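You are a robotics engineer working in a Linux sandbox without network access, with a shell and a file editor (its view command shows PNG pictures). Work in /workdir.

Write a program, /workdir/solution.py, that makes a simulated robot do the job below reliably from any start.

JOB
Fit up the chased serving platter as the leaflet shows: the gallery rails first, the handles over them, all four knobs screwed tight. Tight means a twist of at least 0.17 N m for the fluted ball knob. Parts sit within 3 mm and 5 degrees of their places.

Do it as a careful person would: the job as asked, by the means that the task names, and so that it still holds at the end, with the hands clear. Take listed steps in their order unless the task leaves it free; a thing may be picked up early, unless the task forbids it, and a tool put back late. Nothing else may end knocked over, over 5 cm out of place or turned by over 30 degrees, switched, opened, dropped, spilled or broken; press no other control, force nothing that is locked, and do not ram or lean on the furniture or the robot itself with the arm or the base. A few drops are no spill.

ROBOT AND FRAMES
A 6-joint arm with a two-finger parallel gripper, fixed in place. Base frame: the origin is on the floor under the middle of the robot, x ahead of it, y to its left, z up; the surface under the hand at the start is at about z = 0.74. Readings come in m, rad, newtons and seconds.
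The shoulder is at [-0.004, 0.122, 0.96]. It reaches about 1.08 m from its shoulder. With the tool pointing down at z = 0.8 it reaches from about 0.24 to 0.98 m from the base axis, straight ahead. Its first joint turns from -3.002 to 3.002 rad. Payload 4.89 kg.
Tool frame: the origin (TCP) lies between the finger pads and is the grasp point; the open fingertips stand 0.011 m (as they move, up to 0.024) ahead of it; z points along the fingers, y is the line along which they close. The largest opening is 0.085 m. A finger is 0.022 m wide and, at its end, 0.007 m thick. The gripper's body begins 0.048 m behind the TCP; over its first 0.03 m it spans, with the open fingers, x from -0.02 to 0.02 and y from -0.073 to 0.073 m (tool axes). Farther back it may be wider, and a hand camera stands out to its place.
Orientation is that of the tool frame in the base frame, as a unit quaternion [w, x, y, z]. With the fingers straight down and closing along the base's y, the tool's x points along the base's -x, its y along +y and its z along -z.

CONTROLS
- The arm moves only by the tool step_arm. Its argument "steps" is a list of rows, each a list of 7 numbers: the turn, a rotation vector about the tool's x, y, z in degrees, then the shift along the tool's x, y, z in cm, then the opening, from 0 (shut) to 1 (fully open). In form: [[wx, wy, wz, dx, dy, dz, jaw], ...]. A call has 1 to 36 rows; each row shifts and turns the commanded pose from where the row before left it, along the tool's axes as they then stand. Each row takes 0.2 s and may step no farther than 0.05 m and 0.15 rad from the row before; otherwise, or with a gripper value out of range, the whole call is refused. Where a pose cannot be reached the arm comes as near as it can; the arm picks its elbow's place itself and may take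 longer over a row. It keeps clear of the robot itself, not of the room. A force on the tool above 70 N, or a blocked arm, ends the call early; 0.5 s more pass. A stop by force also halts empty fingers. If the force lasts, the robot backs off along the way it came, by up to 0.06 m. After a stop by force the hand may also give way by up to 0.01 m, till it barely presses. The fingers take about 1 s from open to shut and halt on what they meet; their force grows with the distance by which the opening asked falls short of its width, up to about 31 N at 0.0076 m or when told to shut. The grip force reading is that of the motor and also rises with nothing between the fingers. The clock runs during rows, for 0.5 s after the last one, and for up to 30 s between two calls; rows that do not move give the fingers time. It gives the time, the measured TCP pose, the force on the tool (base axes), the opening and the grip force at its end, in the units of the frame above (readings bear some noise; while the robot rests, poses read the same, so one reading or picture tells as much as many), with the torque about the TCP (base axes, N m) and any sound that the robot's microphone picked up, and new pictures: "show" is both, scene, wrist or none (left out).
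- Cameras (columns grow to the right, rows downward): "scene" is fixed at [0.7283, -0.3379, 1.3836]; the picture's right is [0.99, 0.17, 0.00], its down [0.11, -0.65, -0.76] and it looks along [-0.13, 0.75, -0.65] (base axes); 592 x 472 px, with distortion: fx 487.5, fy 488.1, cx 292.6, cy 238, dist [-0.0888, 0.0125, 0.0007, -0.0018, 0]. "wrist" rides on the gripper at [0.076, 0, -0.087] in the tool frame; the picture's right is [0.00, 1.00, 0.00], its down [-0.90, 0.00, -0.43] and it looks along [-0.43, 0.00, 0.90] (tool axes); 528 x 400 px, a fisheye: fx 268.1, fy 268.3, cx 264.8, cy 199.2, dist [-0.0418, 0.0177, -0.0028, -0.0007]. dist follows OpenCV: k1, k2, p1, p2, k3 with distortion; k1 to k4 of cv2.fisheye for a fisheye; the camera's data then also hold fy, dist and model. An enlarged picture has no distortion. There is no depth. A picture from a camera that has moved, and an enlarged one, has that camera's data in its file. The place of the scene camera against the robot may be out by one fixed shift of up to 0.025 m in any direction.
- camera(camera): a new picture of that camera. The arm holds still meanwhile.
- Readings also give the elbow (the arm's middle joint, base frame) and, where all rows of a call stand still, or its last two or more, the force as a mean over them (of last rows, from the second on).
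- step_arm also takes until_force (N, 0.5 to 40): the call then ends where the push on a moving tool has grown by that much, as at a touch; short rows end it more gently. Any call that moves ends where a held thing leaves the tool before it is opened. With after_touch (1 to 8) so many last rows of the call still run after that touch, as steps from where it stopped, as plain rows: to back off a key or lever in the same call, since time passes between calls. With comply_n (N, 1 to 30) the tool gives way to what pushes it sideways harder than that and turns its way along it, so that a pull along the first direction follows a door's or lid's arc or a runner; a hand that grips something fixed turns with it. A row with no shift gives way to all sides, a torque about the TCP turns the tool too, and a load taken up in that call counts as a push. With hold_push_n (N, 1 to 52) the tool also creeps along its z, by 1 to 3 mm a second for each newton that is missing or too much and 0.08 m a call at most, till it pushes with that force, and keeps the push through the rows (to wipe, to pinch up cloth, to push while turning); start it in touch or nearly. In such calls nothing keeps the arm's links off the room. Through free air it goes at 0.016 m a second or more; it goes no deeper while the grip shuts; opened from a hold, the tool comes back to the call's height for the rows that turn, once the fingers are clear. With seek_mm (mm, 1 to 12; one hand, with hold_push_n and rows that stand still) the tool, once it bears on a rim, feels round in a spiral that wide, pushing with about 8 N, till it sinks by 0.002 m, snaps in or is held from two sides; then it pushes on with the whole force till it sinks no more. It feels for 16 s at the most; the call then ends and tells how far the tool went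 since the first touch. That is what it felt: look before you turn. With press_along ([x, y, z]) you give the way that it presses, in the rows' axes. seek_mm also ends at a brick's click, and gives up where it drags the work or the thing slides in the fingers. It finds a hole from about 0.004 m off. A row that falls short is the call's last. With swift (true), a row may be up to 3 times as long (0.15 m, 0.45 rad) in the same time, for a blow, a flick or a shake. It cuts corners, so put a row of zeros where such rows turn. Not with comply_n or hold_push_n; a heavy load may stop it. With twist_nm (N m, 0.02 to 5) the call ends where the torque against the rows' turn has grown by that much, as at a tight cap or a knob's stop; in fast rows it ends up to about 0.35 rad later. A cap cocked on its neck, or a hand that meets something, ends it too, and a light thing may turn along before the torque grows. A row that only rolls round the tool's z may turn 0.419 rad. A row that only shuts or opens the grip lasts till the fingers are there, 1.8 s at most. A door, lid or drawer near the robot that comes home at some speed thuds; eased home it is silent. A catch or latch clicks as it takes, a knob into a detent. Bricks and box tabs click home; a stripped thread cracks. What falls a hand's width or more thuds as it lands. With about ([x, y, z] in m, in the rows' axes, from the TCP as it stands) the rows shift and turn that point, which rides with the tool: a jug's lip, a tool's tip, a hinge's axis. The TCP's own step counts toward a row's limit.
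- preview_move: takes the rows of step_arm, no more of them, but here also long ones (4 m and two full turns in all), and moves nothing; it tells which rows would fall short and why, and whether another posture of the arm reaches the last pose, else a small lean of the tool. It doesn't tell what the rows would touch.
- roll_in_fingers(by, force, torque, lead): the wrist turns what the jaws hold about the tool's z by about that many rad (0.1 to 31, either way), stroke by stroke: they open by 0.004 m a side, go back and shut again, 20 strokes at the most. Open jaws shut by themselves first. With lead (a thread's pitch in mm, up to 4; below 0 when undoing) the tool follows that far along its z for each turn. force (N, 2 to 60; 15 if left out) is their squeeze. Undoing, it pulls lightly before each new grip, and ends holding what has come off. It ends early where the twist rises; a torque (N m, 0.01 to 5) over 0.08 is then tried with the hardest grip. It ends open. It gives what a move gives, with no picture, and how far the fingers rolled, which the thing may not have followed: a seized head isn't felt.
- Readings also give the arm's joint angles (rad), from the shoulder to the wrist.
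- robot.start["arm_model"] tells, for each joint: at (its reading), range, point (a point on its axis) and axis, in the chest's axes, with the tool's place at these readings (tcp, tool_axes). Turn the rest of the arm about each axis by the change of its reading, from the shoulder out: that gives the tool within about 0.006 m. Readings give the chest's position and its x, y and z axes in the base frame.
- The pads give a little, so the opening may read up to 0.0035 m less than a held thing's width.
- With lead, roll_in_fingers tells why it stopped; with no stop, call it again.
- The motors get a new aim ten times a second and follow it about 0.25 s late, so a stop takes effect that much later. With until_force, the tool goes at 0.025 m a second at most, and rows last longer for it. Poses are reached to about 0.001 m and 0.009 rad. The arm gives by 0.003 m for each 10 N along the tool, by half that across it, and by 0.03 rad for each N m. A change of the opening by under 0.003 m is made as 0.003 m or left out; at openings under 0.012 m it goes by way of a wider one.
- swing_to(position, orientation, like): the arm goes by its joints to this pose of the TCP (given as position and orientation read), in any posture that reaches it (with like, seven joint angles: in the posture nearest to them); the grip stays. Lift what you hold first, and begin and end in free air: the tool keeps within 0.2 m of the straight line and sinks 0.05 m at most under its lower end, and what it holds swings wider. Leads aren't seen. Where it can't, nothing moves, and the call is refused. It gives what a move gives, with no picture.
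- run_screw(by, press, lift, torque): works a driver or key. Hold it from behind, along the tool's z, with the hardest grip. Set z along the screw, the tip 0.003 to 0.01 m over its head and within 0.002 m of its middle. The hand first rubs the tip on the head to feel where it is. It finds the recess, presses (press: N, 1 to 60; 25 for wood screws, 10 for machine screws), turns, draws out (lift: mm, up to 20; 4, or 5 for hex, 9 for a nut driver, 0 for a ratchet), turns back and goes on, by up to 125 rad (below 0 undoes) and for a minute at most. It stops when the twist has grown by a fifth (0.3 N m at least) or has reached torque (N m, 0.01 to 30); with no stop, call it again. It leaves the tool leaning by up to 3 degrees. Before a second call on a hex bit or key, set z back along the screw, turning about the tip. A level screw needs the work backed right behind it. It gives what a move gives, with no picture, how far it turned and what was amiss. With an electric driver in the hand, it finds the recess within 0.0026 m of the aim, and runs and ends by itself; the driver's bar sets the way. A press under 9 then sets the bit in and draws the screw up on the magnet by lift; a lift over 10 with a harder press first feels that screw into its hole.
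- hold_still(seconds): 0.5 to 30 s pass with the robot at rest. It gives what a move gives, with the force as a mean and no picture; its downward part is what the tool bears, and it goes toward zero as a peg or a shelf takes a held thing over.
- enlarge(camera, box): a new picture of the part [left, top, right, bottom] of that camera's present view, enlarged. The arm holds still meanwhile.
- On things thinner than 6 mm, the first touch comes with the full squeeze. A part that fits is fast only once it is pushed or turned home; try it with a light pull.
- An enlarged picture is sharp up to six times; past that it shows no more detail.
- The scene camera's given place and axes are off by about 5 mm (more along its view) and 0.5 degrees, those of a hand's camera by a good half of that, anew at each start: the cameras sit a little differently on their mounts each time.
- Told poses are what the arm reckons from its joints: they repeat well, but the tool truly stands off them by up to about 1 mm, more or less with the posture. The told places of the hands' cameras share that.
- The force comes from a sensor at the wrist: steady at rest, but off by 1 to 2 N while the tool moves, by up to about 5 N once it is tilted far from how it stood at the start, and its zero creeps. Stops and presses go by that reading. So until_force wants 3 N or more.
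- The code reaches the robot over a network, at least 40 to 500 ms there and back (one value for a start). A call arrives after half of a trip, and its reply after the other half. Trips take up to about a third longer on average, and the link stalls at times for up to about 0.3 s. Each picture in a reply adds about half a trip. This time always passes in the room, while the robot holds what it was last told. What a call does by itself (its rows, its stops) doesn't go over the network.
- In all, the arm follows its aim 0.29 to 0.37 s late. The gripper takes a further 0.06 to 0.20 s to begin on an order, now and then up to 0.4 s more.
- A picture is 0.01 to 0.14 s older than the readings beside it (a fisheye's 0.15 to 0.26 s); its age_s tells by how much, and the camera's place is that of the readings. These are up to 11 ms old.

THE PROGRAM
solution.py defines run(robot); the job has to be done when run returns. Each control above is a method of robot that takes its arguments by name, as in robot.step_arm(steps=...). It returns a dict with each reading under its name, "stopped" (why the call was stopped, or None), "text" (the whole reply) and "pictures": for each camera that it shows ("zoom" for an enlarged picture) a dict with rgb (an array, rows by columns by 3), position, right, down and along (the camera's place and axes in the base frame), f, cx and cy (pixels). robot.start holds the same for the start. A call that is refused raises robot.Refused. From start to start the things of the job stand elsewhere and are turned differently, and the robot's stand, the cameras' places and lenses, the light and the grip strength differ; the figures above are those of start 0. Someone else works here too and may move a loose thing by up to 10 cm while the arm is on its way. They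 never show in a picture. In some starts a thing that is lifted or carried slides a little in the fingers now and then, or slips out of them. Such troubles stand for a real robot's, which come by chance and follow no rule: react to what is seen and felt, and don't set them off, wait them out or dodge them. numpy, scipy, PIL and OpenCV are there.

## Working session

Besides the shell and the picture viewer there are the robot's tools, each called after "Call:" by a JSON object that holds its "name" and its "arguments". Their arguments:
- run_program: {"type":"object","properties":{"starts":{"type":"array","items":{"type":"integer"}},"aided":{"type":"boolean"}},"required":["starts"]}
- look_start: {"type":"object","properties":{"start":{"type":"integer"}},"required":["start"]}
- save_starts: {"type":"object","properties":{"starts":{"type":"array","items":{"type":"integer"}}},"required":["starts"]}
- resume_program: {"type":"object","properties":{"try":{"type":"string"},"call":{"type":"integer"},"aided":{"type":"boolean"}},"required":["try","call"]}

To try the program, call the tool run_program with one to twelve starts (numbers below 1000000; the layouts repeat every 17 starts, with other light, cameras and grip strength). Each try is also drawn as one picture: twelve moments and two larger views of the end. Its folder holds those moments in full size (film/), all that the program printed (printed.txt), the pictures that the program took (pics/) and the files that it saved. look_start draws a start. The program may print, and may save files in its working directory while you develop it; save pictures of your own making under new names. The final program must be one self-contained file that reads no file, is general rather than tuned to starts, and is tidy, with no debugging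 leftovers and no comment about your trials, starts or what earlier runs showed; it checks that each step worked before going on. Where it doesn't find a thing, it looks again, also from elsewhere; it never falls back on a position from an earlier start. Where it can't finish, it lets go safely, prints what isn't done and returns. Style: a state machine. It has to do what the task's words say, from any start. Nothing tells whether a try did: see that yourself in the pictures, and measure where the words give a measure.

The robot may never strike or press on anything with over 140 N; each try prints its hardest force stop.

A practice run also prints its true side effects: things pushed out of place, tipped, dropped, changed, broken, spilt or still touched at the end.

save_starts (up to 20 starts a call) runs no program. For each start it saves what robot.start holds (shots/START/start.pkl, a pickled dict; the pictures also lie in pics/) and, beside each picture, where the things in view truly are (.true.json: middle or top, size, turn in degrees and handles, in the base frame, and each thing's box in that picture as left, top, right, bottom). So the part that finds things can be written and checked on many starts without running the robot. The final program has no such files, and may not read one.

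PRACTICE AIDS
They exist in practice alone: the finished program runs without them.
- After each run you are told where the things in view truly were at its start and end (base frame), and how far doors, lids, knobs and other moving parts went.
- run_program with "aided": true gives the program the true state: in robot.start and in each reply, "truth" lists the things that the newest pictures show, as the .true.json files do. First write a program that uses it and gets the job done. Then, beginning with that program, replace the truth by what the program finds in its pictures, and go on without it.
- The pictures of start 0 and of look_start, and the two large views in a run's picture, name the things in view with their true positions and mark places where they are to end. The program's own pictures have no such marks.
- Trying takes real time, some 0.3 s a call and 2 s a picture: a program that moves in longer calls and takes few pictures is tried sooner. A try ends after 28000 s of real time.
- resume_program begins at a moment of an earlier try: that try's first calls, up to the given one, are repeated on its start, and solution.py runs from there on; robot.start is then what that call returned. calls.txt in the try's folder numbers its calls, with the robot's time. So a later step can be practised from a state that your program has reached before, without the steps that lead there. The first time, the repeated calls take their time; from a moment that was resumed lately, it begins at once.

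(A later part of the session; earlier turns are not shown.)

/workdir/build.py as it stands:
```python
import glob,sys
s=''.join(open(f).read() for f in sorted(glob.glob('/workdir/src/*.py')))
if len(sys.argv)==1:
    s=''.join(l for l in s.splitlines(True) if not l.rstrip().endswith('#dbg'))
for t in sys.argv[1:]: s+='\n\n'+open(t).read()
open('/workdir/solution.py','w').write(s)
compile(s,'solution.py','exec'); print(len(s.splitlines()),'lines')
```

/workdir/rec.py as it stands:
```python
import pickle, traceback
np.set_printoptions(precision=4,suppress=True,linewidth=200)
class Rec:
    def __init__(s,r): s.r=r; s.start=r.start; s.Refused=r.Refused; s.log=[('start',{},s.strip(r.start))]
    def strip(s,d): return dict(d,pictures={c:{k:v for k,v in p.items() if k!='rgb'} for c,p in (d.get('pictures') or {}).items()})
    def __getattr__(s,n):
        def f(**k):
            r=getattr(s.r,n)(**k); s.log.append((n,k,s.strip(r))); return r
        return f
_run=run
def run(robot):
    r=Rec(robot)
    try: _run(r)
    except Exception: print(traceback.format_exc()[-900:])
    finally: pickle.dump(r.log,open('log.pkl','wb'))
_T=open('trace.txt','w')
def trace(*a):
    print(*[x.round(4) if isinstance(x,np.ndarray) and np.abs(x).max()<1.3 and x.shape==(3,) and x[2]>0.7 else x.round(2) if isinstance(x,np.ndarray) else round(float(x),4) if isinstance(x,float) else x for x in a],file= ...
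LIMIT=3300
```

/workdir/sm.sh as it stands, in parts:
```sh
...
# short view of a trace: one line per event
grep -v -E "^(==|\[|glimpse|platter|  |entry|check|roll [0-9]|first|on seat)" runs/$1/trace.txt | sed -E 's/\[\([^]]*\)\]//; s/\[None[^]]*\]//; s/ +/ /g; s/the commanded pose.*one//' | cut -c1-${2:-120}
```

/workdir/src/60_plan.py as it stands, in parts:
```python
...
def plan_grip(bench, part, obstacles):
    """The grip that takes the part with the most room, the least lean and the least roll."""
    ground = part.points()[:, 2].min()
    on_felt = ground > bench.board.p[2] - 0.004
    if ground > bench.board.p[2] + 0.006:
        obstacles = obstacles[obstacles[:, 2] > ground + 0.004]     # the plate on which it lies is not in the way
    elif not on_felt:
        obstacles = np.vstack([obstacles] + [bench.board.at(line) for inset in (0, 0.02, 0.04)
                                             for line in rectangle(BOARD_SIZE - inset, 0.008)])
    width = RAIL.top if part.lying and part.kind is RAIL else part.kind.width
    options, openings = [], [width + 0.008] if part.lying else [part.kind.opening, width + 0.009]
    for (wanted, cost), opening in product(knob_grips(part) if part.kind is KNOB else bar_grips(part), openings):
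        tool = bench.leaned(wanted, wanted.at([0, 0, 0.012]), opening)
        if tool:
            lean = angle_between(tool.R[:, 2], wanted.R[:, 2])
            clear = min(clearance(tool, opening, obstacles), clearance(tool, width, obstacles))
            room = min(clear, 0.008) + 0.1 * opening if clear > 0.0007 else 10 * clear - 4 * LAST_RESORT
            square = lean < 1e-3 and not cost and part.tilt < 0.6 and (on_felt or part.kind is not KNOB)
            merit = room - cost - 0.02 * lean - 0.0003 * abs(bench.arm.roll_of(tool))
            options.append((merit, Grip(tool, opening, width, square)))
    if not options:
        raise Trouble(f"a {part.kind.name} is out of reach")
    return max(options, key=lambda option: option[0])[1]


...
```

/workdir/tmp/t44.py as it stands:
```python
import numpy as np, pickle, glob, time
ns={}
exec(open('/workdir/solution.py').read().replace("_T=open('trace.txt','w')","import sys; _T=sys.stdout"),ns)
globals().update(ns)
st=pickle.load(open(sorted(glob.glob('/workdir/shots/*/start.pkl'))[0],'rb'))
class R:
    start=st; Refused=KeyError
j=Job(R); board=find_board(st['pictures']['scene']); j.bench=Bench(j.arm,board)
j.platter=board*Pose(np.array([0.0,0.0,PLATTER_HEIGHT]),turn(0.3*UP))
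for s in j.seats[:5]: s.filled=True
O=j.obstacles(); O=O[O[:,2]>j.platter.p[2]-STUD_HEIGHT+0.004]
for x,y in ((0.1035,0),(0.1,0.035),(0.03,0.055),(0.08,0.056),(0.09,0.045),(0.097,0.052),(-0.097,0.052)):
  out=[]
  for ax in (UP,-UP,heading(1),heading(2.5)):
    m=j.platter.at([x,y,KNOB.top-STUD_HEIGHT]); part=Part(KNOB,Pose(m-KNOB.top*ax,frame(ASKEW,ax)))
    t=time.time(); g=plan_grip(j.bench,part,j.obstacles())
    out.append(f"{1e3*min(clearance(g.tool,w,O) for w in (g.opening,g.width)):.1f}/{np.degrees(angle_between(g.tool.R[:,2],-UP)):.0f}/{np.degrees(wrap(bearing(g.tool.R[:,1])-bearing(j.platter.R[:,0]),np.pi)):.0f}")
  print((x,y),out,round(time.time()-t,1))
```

```bash
cd /workdir; sed -i 's/else 10 \* clear - 4 \* LAST_RESORT/else 30 * clear - 5 * LAST_RESORT/' src/60_plan.py; python3 build.py rec.py tmp/tail_drop2.py; python3 tmp/t44.py | tail -4; rm -rf tmp/src_029; cp -r src tmp/src_029
```

```text
1735 lines
(0.08, 0.056) ['-1.8/20/15', '-1.7/32/-47', '-0.9/11/1', '-0.9/11/1'] 1.0
(0.09, 0.045) ['2.0/0/-90', '1.4/11/82', '1.3/11/79', '1.3/11/79'] 1.0
(0.097, 0.052) ['-0.4/0/-90', '-1.0/11/82', '-0.1/46/-50', '-0.8/11/-84'] 1.0
(-0.097, 0.052) ['-0.5/0/-90', '-0.5/11/90', '-0.8/11/87', '-0.8/11/87'] 1.0
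```

Call:
{"name": "run_program", "arguments": {"starts": [520,521,525,526,528,531], "aided": true}}

```text
start 520: the program ran to its end; ended at 2308 s after 721 calls; force stops 0; side effects: none; picture: runs/029_start520/film.png
truly, at the start (base frame, m): chased serving platter middle [0.646, 0.389, 0.77], turned 50.0 degrees; pierced gallery rail middle [0.384, 0.286, 0.749], turned -39.0 degrees; arched scroll handle middle [0.356, 0.564, 0.775], turned -43.0 degrees; pierced gallery rail middle [0.703, 0.265, 0.759], turned 47.0 degrees; arched scroll handle middle [0.735, 0.208, 0.775], turned -43.0 degrees; fluted ball knob middle [0.232, 0.602, 0.762], turned -34.0 degrees; fluted ball knob middle [0.514, 0.51, 0.762], turned -85.0 degrees; fluted ball knob middle [0.729, 0.047, 0.762], turned 88.0 degrees; fluted ball knob middle [0.669, 0.102, 0.762], turned 100.0 degrees; green felt board middle [0.545, 0.386, 0.745], turned -43.0 degrees
truly, at the end (base frame, m): chased serving platter middle [0.646, 0.389, 0.77], turned 50.0 degrees; pierced gallery rail middle [0.591, 0.435, 0.768], turned 50.0 degrees; arched scroll handle middle [0.725, 0.484, 0.797], turned -130.0 degrees; pierced gallery rail middle [0.702, 0.344, 0.768], turned -130.0 degrees; arched scroll handle middle [0.57, 0.297, 0.807], turned -130.0 degrees; fluted ball knob middle [0.669, 0.53, 0.791], turned -20.0 degrees; fluted ball knob middle [0.513, 0.342, 0.801], turned -104.0 degrees; fluted ball knob middle [0.78, 0.438, 0.791], turned 97.0 degrees; fluted ball knob middle [0.624, 0.25, 0.801], turned 168.0 degrees; green felt board middle [0.545, 0.385, 0.745], turned -43.0 degrees
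The platter is fitted up.

start 521: the program ran to its end; ended at 1892 s after 627 calls; force stops 0; side effects: none; picture: runs/029_start521/film.png
truly, at the start (base frame, m): chased serving platter middle [0.661, 0.513, 0.775], turned -48.0 degrees; pierced gallery rail middle [0.516, 0.645, 0.759], turned 42.0 degrees; arched scroll handle middle [0.445, 0.689, 0.775], turned -48.0 degrees; pierced gallery rail middle [0.777, 0.355, 0.759], turned 42.0 degrees; arched scroll handle middle [0.777, 0.293, 0.775], turned 138.0 degrees; fluted ball knob middle [0.463, 0.526, 0.762], turned 142.0 degrees; fluted ball knob middle [0.457, 0.829, 0.762], turned -35.0 degrees; fluted ball knob middle [0.883, 0.353, 0.762], turned 91.0 degrees; fluted ball knob middle [0.825, 0.512, 0.762], turned 114.0 degrees; green felt board middle [0.646, 0.5, 0.745], turned -48.0 degrees
truly, at the end (base frame, m): chased serving platter middle [0.659, 0.511, 0.775], turned -48.0 degrees; pierced gallery rail middle [0.713, 0.559, 0.773], turned -49.0 degrees; arched scroll handle middle [0.578, 0.602, 0.807], turned -48.0 degrees; pierced gallery rail middle [0.606, 0.463, 0.773], turned 132.0 degrees; arched scroll handle middle [0.74, 0.42, 0.807], turned 132.0 degrees; fluted ball knob middle [0.794, 0.468, 0.801], turned 99.0 degrees; fluted ball knob middle [0.524, 0.554, 0.801], turned -80.0 degrees; fluted ball knob middle [0.687, 0.372, 0.801], turned 80.0 degrees; fluted ball knob middle [0.632, 0.65, 0.801], turned 105.0 degrees; green felt board middle [0.646, 0.5, 0.745], turned -48.0 degrees
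The platter is fitted up.

start 525: the program ran to its end; ended at 2051 s after 657 calls; force stops 0; side effects: none; picture: runs/029_start525/film.png
truly, at the start (base frame, m): chased serving platter middle [0.664, 0.306, 0.775], turned -24.0 degrees; pierced gallery rail middle [0.481, 0.394, 0.759], turned 42.0 degrees; arched scroll handle middle [0.363, 0.469, 0.775], turned 43.0 degrees; pierced gallery rail middle [0.726, 0.095, 0.759], turned 42.0 degrees; arched scroll handle middle [0.747, -0.072, 0.775], turned 51.0 degrees; fluted ball knob middle [0.471, 0.552, 0.762], turned -67.0 degrees; fluted ball knob middle [0.423, 0.252, 0.762], turned -65.0 degrees; fluted ball knob middle [0.621, 0.05, 0.762], turned -45.0 degrees; fluted ball knob middle [0.981, -0.01, 0.752], turned 83.0 degrees; green felt board middle [0.611, 0.248, 0.745], turned -48.0 degrees
truly, at the end (base frame, m): chased serving platter middle [0.661, 0.306, 0.775], turned -24.0 degrees; pierced gallery rail middle [0.633, 0.241, 0.773], turned -24.0 degrees; arched scroll handle middle [0.774, 0.257, 0.807], turned 156.0 degrees; pierced gallery rail middle [0.691, 0.373, 0.773], turned -24.0 degrees; arched scroll handle middle [0.551, 0.356, 0.807], turned 156.0 degrees; fluted ball knob middle [0.579, 0.421, 0.801], turned -94.0 degrees; fluted ball knob middle [0.521, 0.29, 0.801], turned -76.0 degrees; fluted ball knob middle [0.744, 0.191, 0.801], turned 23.0 degrees; fluted ball knob middle [0.802, 0.323, 0.801], turned 149.0 degrees; green felt board middle [0.611, 0.248, 0.745], turned -48.0 degrees
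The platter is fitted up.

start 526: the program ran to its end; ended at 2229 s after 774 calls; force stops 0; side effects: none; picture: runs/029_start526/film.png
truly, at the start (base frame, m): chased serving platter middle [0.632, 0.519, 0.775], turned 77.0 degrees; pierced gallery rail middle [0.473, 0.6, 0.759], turned 47.0 degrees; arched scroll handle middle [0.393, 0.677, 0.775], turned 114.0 degrees; pierced gallery rail middle [0.834, 0.392, 0.759], turned -134.0 degrees; arched scroll handle middle [0.795, 0.296, 0.775], turned -43.0 degrees; fluted ball knob middle [0.32, 0.576, 0.762], turned -20.0 degrees; fluted ball knob middle [0.429, 0.812, 0.762], turned -159.0 degrees; fluted ball knob middle [0.925, 0.281, 0.762], turned -6.0 degrees; fluted ball knob middle [0.784, 0.151, 0.762], turned -138.0 degrees
truly, at the end (base frame, m): chased serving platter middle [0.627, 0.516, 0.775], turned 77.0 degrees; pierced gallery rail middle [0.697, 0.499, 0.773], turned 77.0 degrees; arched scroll handle middle [0.599, 0.397, 0.807], turned 77.0 degrees; pierced gallery rail middle [0.557, 0.533, 0.773], turned -103.0 degrees; arched scroll handle middle [0.655, 0.635, 0.807], turned -103.0 degrees; fluted ball knob middle [0.529, 0.414, 0.801], turned -73.0 degrees; fluted ball knob middle [0.585, 0.651, 0.801], turned -135.0 degrees; fluted ball knob middle [0.669, 0.381, 0.801], turned -14.0 degrees; fluted ball knob middle [0.725, 0.618, 0.801], turned 6.0 degrees; green felt board middle [0.605, 0.474, 0.745], turned -43.0 degrees
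The platter is fitted up.

start 528: the program ran to its end; ended at 2480 s after 930 calls; force stops 0; side effects: none; picture: runs/029_start528/film.png
truly, at the start (base frame, m): chased serving platter middle [0.628, 0.409, 0.77], turned -145.0 degrees; pierced gallery rail middle [0.45, 0.481, 0.759], turned 43.0 degrees; arched scroll handle middle [0.405, 0.528, 0.775], turned -47.0 degrees; pierced gallery rail middle [0.7, 0.178, 0.759], turned -146.0 degrees; arched scroll handle middle [0.79, -0.006, 0.765], turned -47.0 degrees; fluted ball knob middle [0.373, 0.653, 0.762], turned -175.0 degrees; fluted ball knob middle [0.378, 0.353, 0.762], turned -150.0 degrees; fluted ball knob middle [0.845, 0.277, 0.762], turned 66.0 degrees; fluted ball knob middle [0.593, 0.156, 0.762], turned 126.0 degrees; green felt board middle [0.583, 0.338, 0.745], turned -47.0 degrees
truly, at the end (base frame, m): chased serving platter middle [0.627, 0.409, 0.77], turned -144.0 degrees; pierced gallery rail middle [0.67, 0.35, 0.768], turned 36.0 degrees; arched scroll handle middle [0.727, 0.481, 0.797], turned -144.0 degrees; pierced gallery rail middle [0.585, 0.468, 0.768], turned -145.0 degrees; arched scroll handle middle [0.53, 0.339, 0.807], turned -144.0 degrees; fluted ball knob middle [0.769, 0.422, 0.791], turned 138.0 degrees; fluted ball knob middle [0.487, 0.397, 0.801], turned -169.0 degrees; fluted ball knob middle [0.685, 0.539, 0.791], turned 24.0 degrees; fluted ball knob middle [0.571, 0.28, 0.801], turned -150.0 degrees; green felt board middle [0.583, 0.338, 0.745], turned -47.0 degrees
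The platter is fitted up.

start 531: the program ran to its end; ended at 2281 s after 712 calls; force stops 0; side effects: none; picture: runs/029_start531/film.png
truly, at the start (base frame, m): chased serving platter middle [0.665, 0.428, 0.775], turned -47.0 degrees; pierced gallery rail middle [0.542, 0.566, 0.759], turned -147.0 degrees; arched scroll handle middle [0.473, 0.605, 0.775], turned -47.0 degrees; pierced gallery rail middle [0.896, 0.354, 0.759], turned -45.0 degrees; arched scroll handle middle [0.917, 0.163, 0.775], turned 41.0 degrees; fluted ball knob middle [0.477, 0.681, 0.762], turned 140.0 degrees; fluted ball knob middle [0.39, 0.691, 0.762], turned -64.0 degrees; fluted ball knob middle [0.774, 0.239, 0.762], turned 101.0 degrees; fluted ball knob middle [0.65, 0.245, 0.762], turned 13.0 degrees; green felt board middle [0.65, 0.415, 0.745], turned -47.0 degrees
truly, at the end (base frame, m): chased serving platter middle [0.664, 0.425, 0.775], turned -47.0 degrees; pierced gallery rail middle [0.611, 0.375, 0.773], turned 133.0 degrees; arched scroll handle middle [0.748, 0.337, 0.807], turned -47.0 degrees; pierced gallery rail middle [0.716, 0.475, 0.773], turned -46.0 degrees; arched scroll handle middle [0.58, 0.514, 0.807], turned 133.0 degrees; fluted ball knob middle [0.633, 0.563, 0.801], turned -156.0 degrees; fluted ball knob middle [0.695, 0.287, 0.801], turned -117.0 degrees; fluted ball knob middle [0.8, 0.386, 0.801], turned 64.0 degrees; fluted ball knob middle [0.528, 0.465, 0.801], turned 3.0 degrees; green felt board middle [0.65, 0.414, 0.745], turned -47.0 degrees
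The platter is fitted up.
```

```bash
cd /workdir; python3 build.py; diff -r src tmp/src_029 && echo "src = 029"; for s in 520 521 525 526 528 531; do echo "--- $s $(grep -E '^DROP' runs/029_start$s/trace.txt | sed -E 's/.*now \[\((\[[^]]*\]).*/\1/' | tr '\n' ' ')"; grep -E "TROUBLE|low carry.*False|^touched" runs/029_start$s/trace.txt | grep -v "on purpose" | cut -c1-110; done; echo; grep -h "^check" runs/029_*/trace.txt | awk '{print $2}' | sort | uniq -c | tr '\n' ' '; echo; grep -h "^knob on" runs/029_*/trace.txt | awk '{print $3 $4}' | sort | uniq -c | tr '\n' ' '; echo; grep -h "^roll " runs/029_*/trace.txt | grep -o -E "rose to the torque|at about [0-9.]+" | sort | uniq -c
```

```text
1660 lines
src = 029
--- 520 [7, -48, -24] [-32, 56, -24] 
--- 521 [72, -51, -23] [27, 56, -23] 
--- 525 [-98, 33, -23] [-79, -55, -24] 
--- 526 [99, -15, -23] [55, 56, -24] 
TROUBLE a part slipped out of the fingers [0.7294 0.3888 0.8951]
TROUBLE a part slipped out of the fingers [0.5003 0.6288 0.807 ]
--- 528 [35, -47, -24] [60, 55, -23] 
TROUBLE a part slipped out of the fingers [0.6909 0.2596 0.803 ]
--- 531 [100, 0, -23] [36, 55, -24] 

      1 0      50 2 
     24 (0,0) 
      1 at about 0.23
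     23 rose to the torque
```

```bash
cd /workdir; python3 -m pyflakes solution.py 2>&1 | head -5; grep -n -E "trace|dbg|open\(|truth" solution.py; awk 'length>125' solution.py | wc -l; python3 - <<'E'
import ast,re
s=open('/workdir/solution.py').read(); t=ast.parse(s)
names=[n.name for n in ast.walk(t) if isinstance(n,(ast.FunctionDef,ast.ClassDef))]+[x.id for n in t.body if isinstance(n,ast.Assign) for x in ast.walk(n.targets[0]) if isinstance(x,ast.Name)]+[a.asname or a.name for n in t.body if isinstance(n,(ast.Import,ast.ImportFrom)) for a in n.names]
print([n for n in names if len(re.findall(r'\b'+n+r'\b',s))<2 and not n.startswith('__')])
for f in ast.walk(t):
    if isinstance(f,ast.FunctionDef):
        st={x.id for x in ast.walk(f) if isinstance(x,ast.Name) and isinstance(x.ctx,ast.Store)}; ld={x.id for x in ast.walk(f) if isinstance(x,ast.Name) and isinstance(x.ctx,ast.Load)}
        if st-ld-{'_'}: print(f.name,st-ld-{'_'})
E
sed -n '/    def grasp/,/    def put_down/p' solution.py; cp solution.py tmp/solution_030.py
```

```text
python3.13: No module named pyflakes
6
['begin', 'inspect', 'choose', 'locate', 'roll_over', 'grasp', 'align', 'slip_on', 'start_thread', 'screw', 'unscrew', 'recover']
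    def grasp(self):
        """Take the part and lift it. A last look tells if it has moved; each third time the fingers find that out."""
        arm, part = self.arm, self.part
        grip = plan_grip(self.bench, part, self.obstacles())
        arm.opening = grip.opening
        self.bench.travel(grip.tool)
        if grip.square and self.visits[State.GRASP] % 3:
            moved = self.inspector.glimpse(part, 0.008)
            if moved is None or np.linalg.norm(moved) > 0.0025:
                return State.LOCATE
        arm.move(drawn_back(grip.tool))
        if arm.touch(grip.tool, 6):
            if grip.tool.local(arm.pose.p)[2] < -0.009:
                return self.shy_off(grip)
            arm.move(arm.aim.nudged([0, 0, -0.0015, 0, 0, 0]))
        self.origin, held, empty = arm.pose, arm.pose.inverse() * part.pose, arm.reading["ft_force"][2]
        if arm.grip(0.0) > grip.width + 0.002:
            return self.shy_off(grip)
        self.held = held.shifted([0, -held.p[1] if grip.square else 0, 0])
        if not self.holding():
            raise Trouble(f"the fingers missed the {part.kind.name}")
        self.taken = self.inspector.glimpse(Part(part.kind, arm.pose * self.held), 0.006) if grip.square else None
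        out = -arm.aim.R[:, 2] if part.kind is KNOB else UP
        stuck = arm.feel(arm.aim.shifted(0.02 * out), np.clip(10 + arm.reading["ft_force"][2], 10, 40))
        if stuck or empty - arm.reading["ft_force"][2] > HEAVY:
            arm.drive([self.origin], 0.004)
            return self.shy_off(grip)
        return State.PUT_DOWN if self.taken is None else State.ALIGN

    def put_down(self):
```

Call:
{"name": "run_program", "arguments": {"starts": [600,601,602,603,604,605,606,607,608,609,610,611], "aided": false}}

```text
start 600: the program ran to its end; ended at 2910 s after 1143 calls; force stops 0; side effects: none; picture: runs/030_start600/film.png
truly, at the start (base frame, m): chased serving platter middle [0.58, 0.332, 0.775], turned -8.0 degrees; pierced gallery rail middle [0.414, 0.449, 0.759], turned 46.0 degrees; arched scroll handle middle [0.367, 0.494, 0.775], turned -44.0 degrees; pierced gallery rail middle [0.692, 0.176, 0.759], turned 46.0 degrees; arched scroll handle middle [0.689, 0.052, 0.775], turned 175.0 degrees; fluted ball knob middle [0.234, 0.455, 0.762], turned -9.0 degrees; fluted ball knob middle [0.293, 0.57, 0.762], turned 158.0 degrees; fluted ball knob middle [0.835, 0.074, 0.762], turned 31.0 degrees; fluted ball knob middle [0.895, 0.139, 0.762], turned 152.0 degrees
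truly, at the end (base frame, m): chased serving platter middle [0.643, 0.132, 0.77], turned 61.0 degrees; pierced gallery rail middle [0.706, 0.096, 0.768], turned 61.0 degrees; arched scroll handle middle [0.583, 0.023, 0.797], turned -119.0 degrees; pierced gallery rail middle [0.58, 0.166, 0.768], turned 62.0 degrees; arched scroll handle middle [0.7, 0.237, 0.807], turned 62.0 degrees; fluted ball knob middle [0.647, -0.011, 0.791], turned -102.0 degrees; fluted ball knob middle [0.521, 0.058, 0.791], turned 84.0 degrees; fluted ball knob middle [0.637, 0.272, 0.801], turned 33.0 degrees; fluted ball knob middle [0.764, 0.203, 0.801], turned 152.0 degrees; green felt board middle [0.553, 0.312, 0.745], turned -44.0 degrees
The platter is fitted up.

start 601: the program ran to its end; ended at 1743 s after 463 calls; force stops 0; side effects: none; picture: runs/030_start601/film.png
truly, at the start (base frame, m): chased serving platter middle [0.631, 0.375, 0.77], turned -131.0 degrees; pierced gallery rail middle [0.415, 0.302, 0.759], turned -37.0 degrees; arched scroll handle middle [0.396, 0.499, 0.775], turned 53.0 degrees; pierced gallery rail middle [0.751, 0.146, 0.759], turned 47.0 degrees; arched scroll handle middle [0.833, 0.08, 0.775], turned 140.0 degrees; fluted ball knob middle [0.301, 0.422, 0.762], turned -65.0 degrees; fluted ball knob middle [0.424, 0.6, 0.762], turned 104.0 degrees; fluted ball knob middle [0.938, 0.154, 0.762], turned -92.0 degrees; fluted ball knob middle [0.748, 0.248, 0.762], turned 40.0 degrees
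truly, at the end (base frame, m): chased serving platter middle [0.631, 0.374, 0.77], turned -131.0 degrees; pierced gallery rail middle [0.685, 0.326, 0.768], turned 49.0 degrees; arched scroll handle middle [0.712, 0.468, 0.797], turned 49.0 degrees; pierced gallery rail middle [0.577, 0.422, 0.768], turned 49.0 degrees; arched scroll handle middle [0.552, 0.283, 0.807], turned 49.0 degrees; fluted ball knob middle [0.497, 0.33, 0.801], turned -88.0 degrees; fluted ball knob middle [0.657, 0.514, 0.791], turned 82.0 degrees; fluted ball knob middle [0.766, 0.42, 0.791], turned -84.0 degrees; fluted ball knob middle [0.606, 0.236, 0.801], turned 23.0 degrees; green felt board middle [0.608, 0.279, 0.745], turned -43.0 degrees
The platter is fitted up.

start 602: the program ran to its end; ended at 1831 s after 502 calls; force stops 0; side effects: none; picture: runs/030_start602/film.png
truly, at the start (base frame, m): chased serving platter middle [0.608, 0.451, 0.775], turned -104.0 degrees; pierced gallery rail middle [0.43, 0.533, 0.759], turned 49.0 degrees; arched scroll handle middle [0.381, 0.575, 0.775], turned -41.0 degrees; pierced gallery rail middle [0.725, 0.278, 0.759], turned 49.0 degrees; arched scroll handle middle [0.916, 0.23, 0.775], turned -38.0 degrees; fluted ball knob middle [0.251, 0.526, 0.762], turned -20.0 degrees; fluted ball knob middle [0.415, 0.678, 0.762], turned -118.0 degrees; fluted ball knob middle [0.792, 0.109, 0.762], turned -112.0 degrees; fluted ball knob middle [0.773, 0.246, 0.762], turned 61.0 degrees; green felt board middle [0.578, 0.405, 0.745], turned -41.0 degrees
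truly, at the end (base frame, m): chased serving platter middle [0.607, 0.451, 0.775], turned -104.0 degrees; pierced gallery rail middle [0.677, 0.434, 0.773], turned 75.0 degrees; arched scroll handle middle [0.637, 0.569, 0.807], turned -104.0 degrees; pierced gallery rail middle [0.537, 0.469, 0.773], turned 75.0 degrees; arched scroll handle middle [0.577, 0.333, 0.807], turned -104.0 degrees; fluted ball knob middle [0.507, 0.351, 0.801], turned -76.0 degrees; fluted ball knob middle [0.568, 0.587, 0.801], turned -131.0 degrees; fluted ball knob middle [0.707, 0.551, 0.801], turned -93.0 degrees; fluted ball knob middle [0.647, 0.315, 0.801], turned 49.0 degrees; green felt board middle [0.577, 0.405, 0.745], turned -41.0 degrees
The platter is fitted up.

start 603: the program ran to its end; ended at 1822 s after 539 calls; force stops 0; side effects: none; picture: runs/030_start603/film.png
truly, at the start (base frame, m): chased serving platter middle [0.582, -0.388, 0.775], turned 21.0 degrees; pierced gallery rail middle [0.677, -0.192, 0.759], turned -49.0 degrees; arched scroll handle middle [0.726, -0.15, 0.775], turned -139.0 degrees; pierced gallery rail middle [0.334, -0.431, 0.759], turned 130.0 degrees; arched scroll handle middle [0.235, -0.526, 0.775], turned 140.0 degrees; fluted ball knob middle [0.554, -0.118, 0.762], turned 92.0 degrees; fluted ball knob middle [0.571, -0.185, 0.762], turned -41.0 degrees; fluted ball knob middle [0.38, -0.283, 0.762], turned -46.0 degrees; fluted ball knob middle [0.347, -0.653, 0.762], turned 108.0 degrees; green felt board middle [0.529, -0.32, 0.745], turned -139.0 degrees
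truly, at the end (base frame, m): chased serving platter middle [0.581, -0.388, 0.775], turned 21.0 degrees; pierced gallery rail middle [0.555, -0.321, 0.773], turned 21.0 degrees; arched scroll handle middle [0.467, -0.432, 0.807], turned -159.0 degrees; pierced gallery rail middle [0.606, -0.455, 0.773], turned -159.0 degrees; arched scroll handle middle [0.694, -0.344, 0.807], turned -159.0 degrees; fluted ball knob middle [0.72, -0.411, 0.801], turned 83.0 degrees; fluted ball knob middle [0.668, -0.277, 0.801], turned -54.0 degrees; fluted ball knob middle [0.441, -0.365, 0.801], turned -60.0 degrees; fluted ball knob middle [0.493, -0.5, 0.801], turned 111.0 degrees; green felt board middle [0.529, -0.32, 0.745], turned -139.0 degrees
The platter is fitted up.

start 604: the program ran to its end; ended at 1690 s after 497 calls; force stops 0; side effects: none; picture: runs/030_start604/film.png
truly, at the start (base frame, m): chased serving platter middle [0.611, 0.495, 0.775], turned -47.0 degrees; pierced gallery rail middle [0.408, 0.583, 0.759], turned 49.0 degrees; arched scroll handle middle [0.41, 0.676, 0.775], turned 126.0 degrees; pierced gallery rail middle [0.73, 0.339, 0.759], turned 43.0 degrees; arched scroll handle middle [0.776, 0.185, 0.775], turned 26.0 degrees; fluted ball knob middle [0.427, 0.809, 0.762], turned -102.0 degrees; fluted ball knob middle [0.412, 0.754, 0.762], turned -47.0 degrees; fluted ball knob middle [0.664, 0.206, 0.762], turned 131.0 degrees; fluted ball knob middle [0.764, 0.317, 0.762], turned 69.0 degrees; green felt board middle [0.597, 0.482, 0.745], turned -47.0 degrees
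truly, at the end (base frame, m): chased serving platter middle [0.611, 0.494, 0.775], turned -47.0 degrees; pierced gallery rail middle [0.558, 0.444, 0.773], turned -47.0 degrees; arched scroll handle middle [0.527, 0.584, 0.807], turned 133.0 degrees; pierced gallery rail middle [0.663, 0.543, 0.773], turned -47.0 degrees; arched scroll handle middle [0.694, 0.405, 0.807], turned 133.0 degrees; fluted ball knob middle [0.58, 0.632, 0.801], turned -138.0 degrees; fluted ball knob middle [0.475, 0.534, 0.801], turned -87.0 degrees; fluted ball knob middle [0.747, 0.454, 0.801], turned 134.0 degrees; fluted ball knob middle [0.642, 0.356, 0.801], turned 61.0 degrees; green felt board middle [0.597, 0.482, 0.745], turned -47.0 degrees; leaflet middle [0.775, 0.722, 0.873], turned -46.0 degrees
The platter is fitted up.

start 605: the program ran to its end; ended at 2036 s after 617 calls; force stops 0; side effects: none; picture: runs/030_start605/film.png
truly, at the start (base frame, m): chased serving platter middle [0.646, 0.389, 0.77], turned 50.0 degrees; pierced gallery rail middle [0.384, 0.286, 0.749], turned -39.0 degrees; arched scroll handle middle [0.356, 0.564, 0.775], turned -43.0 degrees; pierced gallery rail middle [0.703, 0.265, 0.759], turned 47.0 degrees; arched scroll handle middle [0.735, 0.208, 0.775], turned -43.0 degrees; fluted ball knob middle [0.232, 0.602, 0.762], turned -34.0 degrees; fluted ball knob middle [0.514, 0.51, 0.762], turned -85.0 degrees; fluted ball knob middle [0.729, 0.047, 0.762], turned 88.0 degrees; fluted ball knob middle [0.669, 0.102, 0.762], turned 100.0 degrees; green felt board middle [0.545, 0.386, 0.745], turned -43.0 degrees
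truly, at the end (base frame, m): chased serving platter middle [0.646, 0.392, 0.77], turned 50.0 degrees; pierced gallery rail middle [0.591, 0.438, 0.768], turned 50.0 degrees; arched scroll handle middle [0.569, 0.299, 0.807], turned -129.0 degrees; pierced gallery rail middle [0.701, 0.346, 0.768], turned -130.0 degrees; arched scroll handle middle [0.725, 0.486, 0.797], turned -129.0 degrees; fluted ball knob middle [0.669, 0.532, 0.791], turned -83.0 degrees; fluted ball knob middle [0.514, 0.345, 0.801], turned -115.0 degrees; fluted ball knob middle [0.78, 0.44, 0.791], turned 98.0 degrees; fluted ball knob middle [0.624, 0.253, 0.801], turned 108.0 degrees; green felt board middle [0.545, 0.385, 0.745], turned -43.0 degrees
The platter is fitted up.

start 606: the program ran to its end; ended at 1659 s after 515 calls; force stops 0; side effects: none; picture: runs/030_start606/film.png
truly, at the start (base frame, m): chased serving platter middle [0.661, 0.513, 0.775], turned -48.0 degrees; pierced gallery rail middle [0.516, 0.645, 0.759], turned 42.0 degrees; arched scroll handle middle [0.445, 0.689, 0.775], turned -48.0 degrees; pierced gallery rail middle [0.777, 0.355, 0.759], turned 42.0 degrees; arched scroll handle middle [0.777, 0.293, 0.775], turned 138.0 degrees; fluted ball knob middle [0.463, 0.526, 0.762], turned 142.0 degrees; fluted ball knob middle [0.457, 0.829, 0.762], turned -35.0 degrees; fluted ball knob middle [0.883, 0.353, 0.762], turned 91.0 degrees; fluted ball knob middle [0.825, 0.512, 0.762], turned 114.0 degrees; green felt board middle [0.646, 0.5, 0.745], turned -48.0 degrees
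truly, at the end (base frame, m): chased serving platter middle [0.658, 0.513, 0.775], turned -48.0 degrees; pierced gallery rail middle [0.712, 0.56, 0.773], turned -48.0 degrees; arched scroll handle middle [0.74, 0.422, 0.807], turned -48.0 degrees; pierced gallery rail middle [0.604, 0.464, 0.773], turned 132.0 degrees; arched scroll handle middle [0.576, 0.603, 0.807], turned 132.0 degrees; fluted ball knob middle [0.523, 0.555, 0.801], turned 113.0 degrees; fluted ball knob middle [0.63, 0.652, 0.801], turned -75.0 degrees; fluted ball knob middle [0.793, 0.47, 0.801], turned 83.0 degrees; fluted ball knob middle [0.686, 0.374, 0.801], turned 124.0 degrees; green felt board middle [0.646, 0.5, 0.745], turned -48.0 degrees
The platter is fitted up.

start 607: the program ran to its end; ended at 2214 s after 807 calls; force stops 0; side effects: none; picture: runs/030_start607/film.png
truly, at the start (base frame, m): chased serving platter middle [0.612, 0.515, 0.775], turned -23.0 degrees; pierced gallery rail middle [0.42, 0.598, 0.759], turned 45.0 degrees; arched scroll handle middle [0.344, 0.61, 0.775], turned 149.0 degrees; pierced gallery rail middle [0.546, 0.272, 0.759], turned -65.0 degrees; arched scroll handle middle [0.862, 0.348, 0.775], turned 104.0 degrees; fluted ball knob middle [0.433, 0.774, 0.762], turned -125.0 degrees; fluted ball knob middle [0.38, 0.483, 0.762], turned -126.0 degrees; fluted ball knob middle [0.797, 0.208, 0.762], turned -128.0 degrees; fluted ball knob middle [0.865, 0.211, 0.754], turned -70.0 degrees; green felt board middle [0.558, 0.46, 0.745], turned -45.0 degrees
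truly, at the end (base frame, m): chased serving platter middle [0.614, 0.516, 0.775], turned -23.0 degrees; pierced gallery rail middle [0.643, 0.581, 0.773], turned -23.0 degrees; arched scroll handle middle [0.726, 0.467, 0.807], turned 157.0 degrees; pierced gallery rail middle [0.586, 0.449, 0.773], turned -23.0 degrees; arched scroll handle middle [0.502, 0.563, 0.807], turned 157.0 degrees; fluted ball knob middle [0.531, 0.63, 0.801], turned -163.0 degrees; fluted ball knob middle [0.474, 0.498, 0.801], turned -140.0 degrees; fluted ball knob middle [0.698, 0.401, 0.801], turned -112.0 degrees; fluted ball knob middle [0.755, 0.534, 0.801], turned 23.0 degrees; green felt board middle [0.558, 0.46, 0.745], turned -45.0 degrees
The platter is fitted up.

start 608: the program ran to its end; ended at 1871 s after 624 calls; force stops 0; side effects: none; picture: runs/030_start608/film.png
truly, at the start (base frame, m): chased serving platter middle [0.583, 0.377, 0.775], turned 113.0 degrees; pierced gallery rail middle [0.341, 0.482, 0.759], turned 47.0 degrees; arched scroll handle middle [0.294, 0.526, 0.775], turned -43.0 degrees; pierced gallery rail middle [0.371, 0.268, 0.759], turned 121.0 degrees; arched scroll handle middle [0.577, 0.086, 0.775], turned -159.0 degrees; fluted ball knob middle [0.145, 0.488, 0.762], turned 70.0 degrees; fluted ball knob middle [0.278, 0.641, 0.762], turned -52.0 degrees; fluted ball knob middle [0.861, 0.103, 0.752], turned 40.0 degrees; fluted ball knob middle [0.72, 0.026, 0.752], turned 76.0 degrees
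truly, at the end (base frame, m): chased serving platter middle [0.582, 0.376, 0.775], turned 113.0 degrees; pierced gallery rail middle [0.516, 0.349, 0.773], turned 113.0 degrees; arched scroll handle middle [0.629, 0.264, 0.807], turned -67.0 degrees; pierced gallery rail middle [0.649, 0.405, 0.773], turned -67.0 degrees; arched scroll handle middle [0.535, 0.489, 0.807], turned -67.0 degrees; fluted ball knob middle [0.602, 0.517, 0.801], turned 26.0 degrees; fluted ball knob middle [0.469, 0.461, 0.801], turned -95.0 degrees; fluted ball knob middle [0.696, 0.292, 0.801], turned 121.0 degrees; fluted ball knob middle [0.563, 0.236, 0.801], turned -179.0 degrees; green felt board middle [0.483, 0.348, 0.745], turned -43.0 degrees
The platter is fitted up.

start 609: the program ran to its end; ended at 1723 s after 496 calls; force stops 0; side effects: none; picture: runs/030_start609/film.png
truly, at the start (base frame, m): chased serving platter middle [0.599, 0.513, 0.775], turned -134.0 degrees; pierced gallery rail middle [0.502, 0.657, 0.759], turned 45.0 degrees; arched scroll handle middle [0.325, 0.702, 0.775], turned 177.0 degrees; pierced gallery rail middle [0.518, 0.33, 0.759], turned 125.0 degrees; arched scroll handle middle [0.873, 0.31, 0.775], turned -55.0 degrees; fluted ball knob middle [0.426, 0.805, 0.762], turned -157.0 degrees; fluted ball knob middle [0.378, 0.517, 0.762], turned -19.0 degrees; fluted ball knob middle [0.621, 0.357, 0.762], turned -178.0 degrees; fluted ball knob middle [0.827, 0.183, 0.752], turned 113.0 degrees
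truly, at the end (base frame, m): chased serving platter middle [0.598, 0.511, 0.775], turned -135.0 degrees; pierced gallery rail middle [0.548, 0.562, 0.773], turned 45.0 degrees; arched scroll handle middle [0.685, 0.598, 0.807], turned 45.0 degrees; pierced gallery rail middle [0.649, 0.461, 0.773], turned -135.0 degrees; arched scroll handle middle [0.513, 0.424, 0.807], turned -135.0 degrees; fluted ball knob middle [0.633, 0.648, 0.801], turned 167.0 degrees; fluted ball knob middle [0.461, 0.475, 0.801], turned -38.0 degrees; fluted ball knob middle [0.563, 0.374, 0.801], turned -152.0 degrees; fluted ball knob middle [0.735, 0.547, 0.801], turned -132.0 degrees; green felt board middle [0.574, 0.487, 0.745], turned -48.0 degrees
The platter is fitted up.

start 610: the program ran to its end; ended at 1869 s after 627 calls; force stops 0; side effects: none; picture: runs/030_start610/film.png
truly, at the start (base frame, m): chased serving platter middle [0.664, 0.306, 0.775], turned -24.0 degrees; pierced gallery rail middle [0.481, 0.394, 0.759], turned 42.0 degrees; arched scroll handle middle [0.363, 0.469, 0.775], turned 43.0 degrees; pierced gallery rail middle [0.726, 0.095, 0.759], turned 42.0 degrees; arched scroll handle middle [0.747, -0.072, 0.775], turned 51.0 degrees; fluted ball knob middle [0.471, 0.552, 0.762], turned -67.0 degrees; fluted ball knob middle [0.423, 0.252, 0.762], turned -65.0 degrees; fluted ball knob middle [0.621, 0.05, 0.762], turned -45.0 degrees; fluted ball knob middle [0.981, -0.01, 0.752], turned 83.0 degrees; green felt board middle [0.611, 0.248, 0.745], turned -48.0 degrees; leaflet middle [0.876, 0.451, 0.873], turned -46.0 degrees
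truly, at the end (base frame, m): chased serving platter middle [0.664, 0.306, 0.775], turned -24.0 degrees; pierced gallery rail middle [0.694, 0.372, 0.773], turned -24.0 degrees; arched scroll handle middle [0.776, 0.257, 0.807], turned 156.0 degrees; pierced gallery rail middle [0.635, 0.24, 0.773], turned -24.0 degrees; arched scroll handle middle [0.553, 0.356, 0.807], turned 156.0 degrees; fluted ball knob middle [0.582, 0.422, 0.801], turned -94.0 degrees; fluted ball knob middle [0.524, 0.29, 0.801], turned -87.0 degrees; fluted ball knob middle [0.747, 0.191, 0.801], turned -33.0 degrees; fluted ball knob middle [0.805, 0.323, 0.801], turned -171.0 degrees; green felt board middle [0.611, 0.248, 0.745], turned -48.0 degrees
The platter is fitted up.

start 611: the program ran to its end; ended at 1605 s after 477 calls; force stops 0; side effects: none; picture: runs/030_start611/film.png
truly, at the start (base frame, m): chased serving platter middle [0.632, 0.519, 0.775], turned 77.0 degrees; pierced gallery rail middle [0.473, 0.6, 0.759], turned 47.0 degrees; arched scroll handle middle [0.393, 0.677, 0.775], turned 114.0 degrees; pierced gallery rail middle [0.834, 0.392, 0.759], turned -134.0 degrees; arched scroll handle middle [0.795, 0.296, 0.775], turned -43.0 degrees; fluted ball knob middle [0.32, 0.576, 0.762], turned -20.0 degrees; fluted ball knob middle [0.429, 0.812, 0.762], turned -159.0 degrees; fluted ball knob middle [0.925, 0.281, 0.762], turned -6.0 degrees; fluted ball knob middle [0.784, 0.151, 0.762], turned -138.0 degrees; green felt board middle [0.605, 0.474, 0.745], turned -43.0 degrees
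truly, at the end (base frame, m): chased serving platter middle [0.632, 0.52, 0.775], turned 76.0 degrees; pierced gallery rail middle [0.562, 0.538, 0.773], turned 77.0 degrees; arched scroll handle middle [0.603, 0.402, 0.807], turned 77.0 degrees; pierced gallery rail middle [0.702, 0.504, 0.773], turned 77.0 degrees; arched scroll handle middle [0.66, 0.639, 0.807], turned -103.0 degrees; fluted ball knob middle [0.534, 0.419, 0.801], turned -71.0 degrees; fluted ball knob middle [0.591, 0.656, 0.801], turned 168.0 degrees; fluted ball knob middle [0.731, 0.622, 0.801], turned 4.0 degrees; fluted ball knob middle [0.674, 0.385, 0.801], turned -130.0 degrees; green felt board middle [0.605, 0.474, 0.745], turned -43.0 degrees
The platter is fitted up.
```

View /workdir/runs/030_start600/film.png

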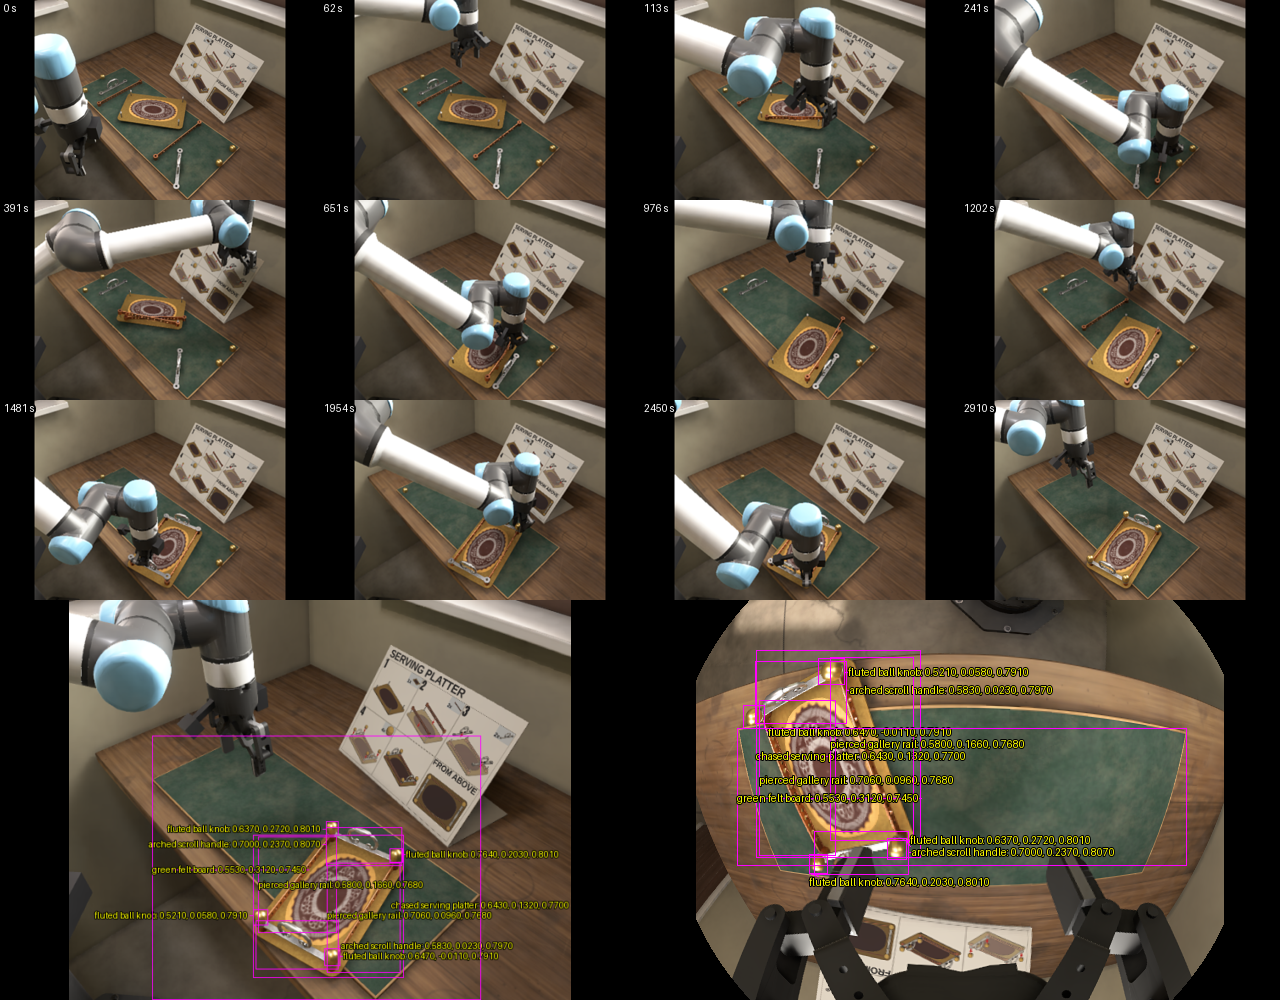

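```bash
cd /workdir; grep -n roll_in runs/030_start600/calls.txt | cut -d: -f2 | awk '{printf "%s@%d ", $1, $2}'; ls runs/030_start600/pics | wc -l
```

```text
905@1620 907@1663 909@1705 912@1749 915@1793 918@1826 975@1953 977@1996 979@2039 981@2082 984@2127 986@2160 1047@2321 1049@2364 1051@2407 1053@2449 1055@2492 1057@2524 1118@2679 1120@2722 1122@2765 1124@2808 1126@2851 1128@2893 906
```

```bash
cd /workdir; echo "LIMIT = 1000" > tmp/tail_short.py; python3 build.py rec.py tmp/tail_short.py
```

```text
1714 lines
```

Call:
{"name": "run_program", "arguments": {"starts": [600], "aided": true}}

```text
start 600: the program ran to its end; ended at 1090 s after 382 calls; force stops 0; side effects: none; picture: runs/031_start600/film.png
truly, at the start (base frame, m): chased serving platter middle [0.58, 0.332, 0.775], turned -8.0 degrees; pierced gallery rail middle [0.414, 0.449, 0.759], turned 46.0 degrees; arched scroll handle middle [0.367, 0.494, 0.775], turned -44.0 degrees; pierced gallery rail middle [0.692, 0.176, 0.759], turned 46.0 degrees; arched scroll handle middle [0.689, 0.052, 0.775], turned 175.0 degrees; fluted ball knob middle [0.234, 0.455, 0.762], turned -9.0 degrees; fluted ball knob middle [0.293, 0.57, 0.762], turned 158.0 degrees; fluted ball knob middle [0.835, 0.074, 0.762], turned 31.0 degrees; fluted ball knob middle [0.895, 0.139, 0.762], turned 152.0 degrees
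truly, at the end (base frame, m): chased serving platter middle [0.578, 0.332, 0.775], turned -8.0 degrees; pierced gallery rail middle [0.588, 0.403, 0.773], turned -8.0 degrees; arched scroll handle middle [0.698, 0.314, 0.807], turned -8.0 degrees; pierced gallery rail middle [0.567, 0.26, 0.773], turned -8.0 degrees; arched scroll handle middle [0.457, 0.35, 0.807], turned -8.0 degrees; fluted ball knob middle [0.234, 0.455, 0.762], turned -9.0 degrees; fluted ball knob middle [0.468, 0.421, 0.801], turned 123.0 degrees; fluted ball knob middle [0.688, 0.242, 0.801], turned 36.0 degrees; fluted ball knob middle [0.894, 0.139, 0.762], turned 152.0 degrees; green felt board middle [0.553, 0.312, 0.745], turned -44.0 degrees
Not fitted: 3 x knob
Last trouble: a part slipped out of the fingers
```

```bash
cd /workdir; cp tmp/solution_030.py solution.py; grep -E "^==|TROUBLE|^grip|^slip|^check|^on seat|^platter|^rail|^lying|^touched" runs/031_start600/trace.txt | awk '/^==/{printf "%s@%d ", $2, $3; next}{gsub(/ +/," "); print substr($0,1,120)}' | head -48
```

```text
BEGIN@0 SURVEY@3 INSPECT@29 platter 20 20 [0.5796 0.3322 0.7992] [0.07 0.14] 171.6675 [ 3.07 -0.25 0.71]
CHOOSE@84 LOCATE@84 rail 4 [(0.9, 0.02), (0.9, 0.02), (0.91, 0.0), (0.9, 0.02)] [0.6921 0.1755 0.7494] [-4.39 -0.35 7.41]
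GRASP@96 grip 0.0031 17.4 [0.4, -0.5, 0.7] [-25.93 0.64 27.64] True 0
ALIGN@108 check 2 [0.97, 0.97] [ 0.32 0.04 -0.03] [ 0. 0.01 -0.03]
SLIP_ON@117 slip False -0.0155 [0.5, -1.1, -1.7] [0.16, 0.13, 0.04]
INSPECT@125 platter 8 8 [0.5799 0.3322 0.7991] [0.09 0.14] 171.6781 None
on seat 4 [0.66, 0.73, 0.81, 0.55] [[0.4, 0.6, 0.6], [0.4, -0.1, -0.3]]
CHOOSE@135 LOCATE@135 rail 4 [(0.87, 0.03), (0.92, 0.0), (0.87, 0.02), (0.92, 0.02)] [0.4138 0.4489 0.7494] [-1.99 -2.87 7.44]
GRASP@144 grip 0.0031 17.5 [1.2, -0.6, 0.2] [-26.74 -0.28 27.76] True 0
ALIGN@155 check 2 [0.96, 0.94] [-0.12 0.15 0.07] [ 0. -0.01 -0.03]
SLIP_ON@165 slip False 0.6193 [0.9, -0.4, -1.5] [0.07, 0.23, 0.02]
INSPECT@173 platter 8 8 [0.5796 0.332 0.7992] [0.02 0.2 ] 171.6473 None
on seat 4 [0.71, 0.66, 0.52, 0.84] [[0.6, 0.1, 0.2], [0.6, -0.1, -0.1]]
CHOOSE@182 LOCATE@182 GRASP@193 grip 0.0125 20.8 [0.5, -0.5, 0.8] [ 0.67 0.37 50.19] True 0
ALIGN@204 check 2 [0.91, 0.98] [0.1 0.37 0.02] [-0. -0. -0.01]
SLIP_ON@217 slip True 3.169 [0.7, -0.4, -1.1] [0.05, 0.12, 0.0]
slip False 0.0718 [0.3, -0.8, -1.2] [0.09, 0.06, -0.01]
INSPECT@224 platter 8 8 [0.5797 0.3323 0.7994] [ 0.07 -0.07] 171.6408 None
on seat 4 [0.75, 0.79, 0.82, 0.82] [[0.9, -0.2, -1.3], [-0.4, -0.2, -0.7]]
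CHOOSE@234 LOCATE@234 GRASP@242 grip 0.0125 21.1 [0.2, -0.1, 0.4] [ 0.24 -0.25 50.14] True 0
ALIGN@254 TROUBLE a part slipped out of the fingers [0.3827 0.4801 0.8957]
RECOVER@255 SURVEY@259 INSPECT@306 platter 8 8 [0.5798 0.3323 0.7995] [ 0.23 -0.07] 171.6411 None
on seat 0 [None, None, None, None] [[0.0, -0.0, -0.0], [0.0, 0.0, 0.0]]
CHOOSE@346 LOCATE@346 GRASP@355 grip 0.0125 21.1 [0.6, -0.4, 1.0] [ 0.07 0.36 49.53] True 0
ALIGN@366 check 2 [0.93, 0.95] [-0.2 0.29 -0. ] [-0. -0. -0.01]
SLIP_ON@376 slip False 0.41 [-0.1, -0.2, -0.8] [0.04, -0.01, 0.01]
INSPECT@382 platter 8 8 [0.5797 0.3322 0.7993] [0.16 0.07] 171.6084 None
on seat 4 [0.84, 0.74, 0.84, 0.78] [[0.6, -0.1, -0.1], [0.6, -0.1, 0.3]]
CHOOSE@391 LOCATE@391 GRASP@402 grip 0.0247 20.6 [0.4, -0.4, 0.9] [ 0.03 -0.13 24.33] True 0
ALIGN@416 check 2 [0.82, 0.85] [ 0.49 0.64 -0.77] [ 0. 0. -0.]
START_THREAD@450 SCREW@479 INSPECT@744 platter 6 6 [0.5789 0.3319 0.7994] [0.09 0.2 ] 171.8529 None
on seat 2 [0.69, 0.55] [[0.1, 0.0, -0.4]]
CHOOSE@752 LOCATE@752 GRASP@764 grip 0.0244 20.7 [1.2, -0.5, 1.5] [-0.51 -0.26 23.9 ] True 0
ALIGN@777 check 2 [0.88, 0.81] [ 0.2 0.59 -0.35] [-0. -0. 0.]
START_THREAD@803 SCREW@832 INSPECT@1087 
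```

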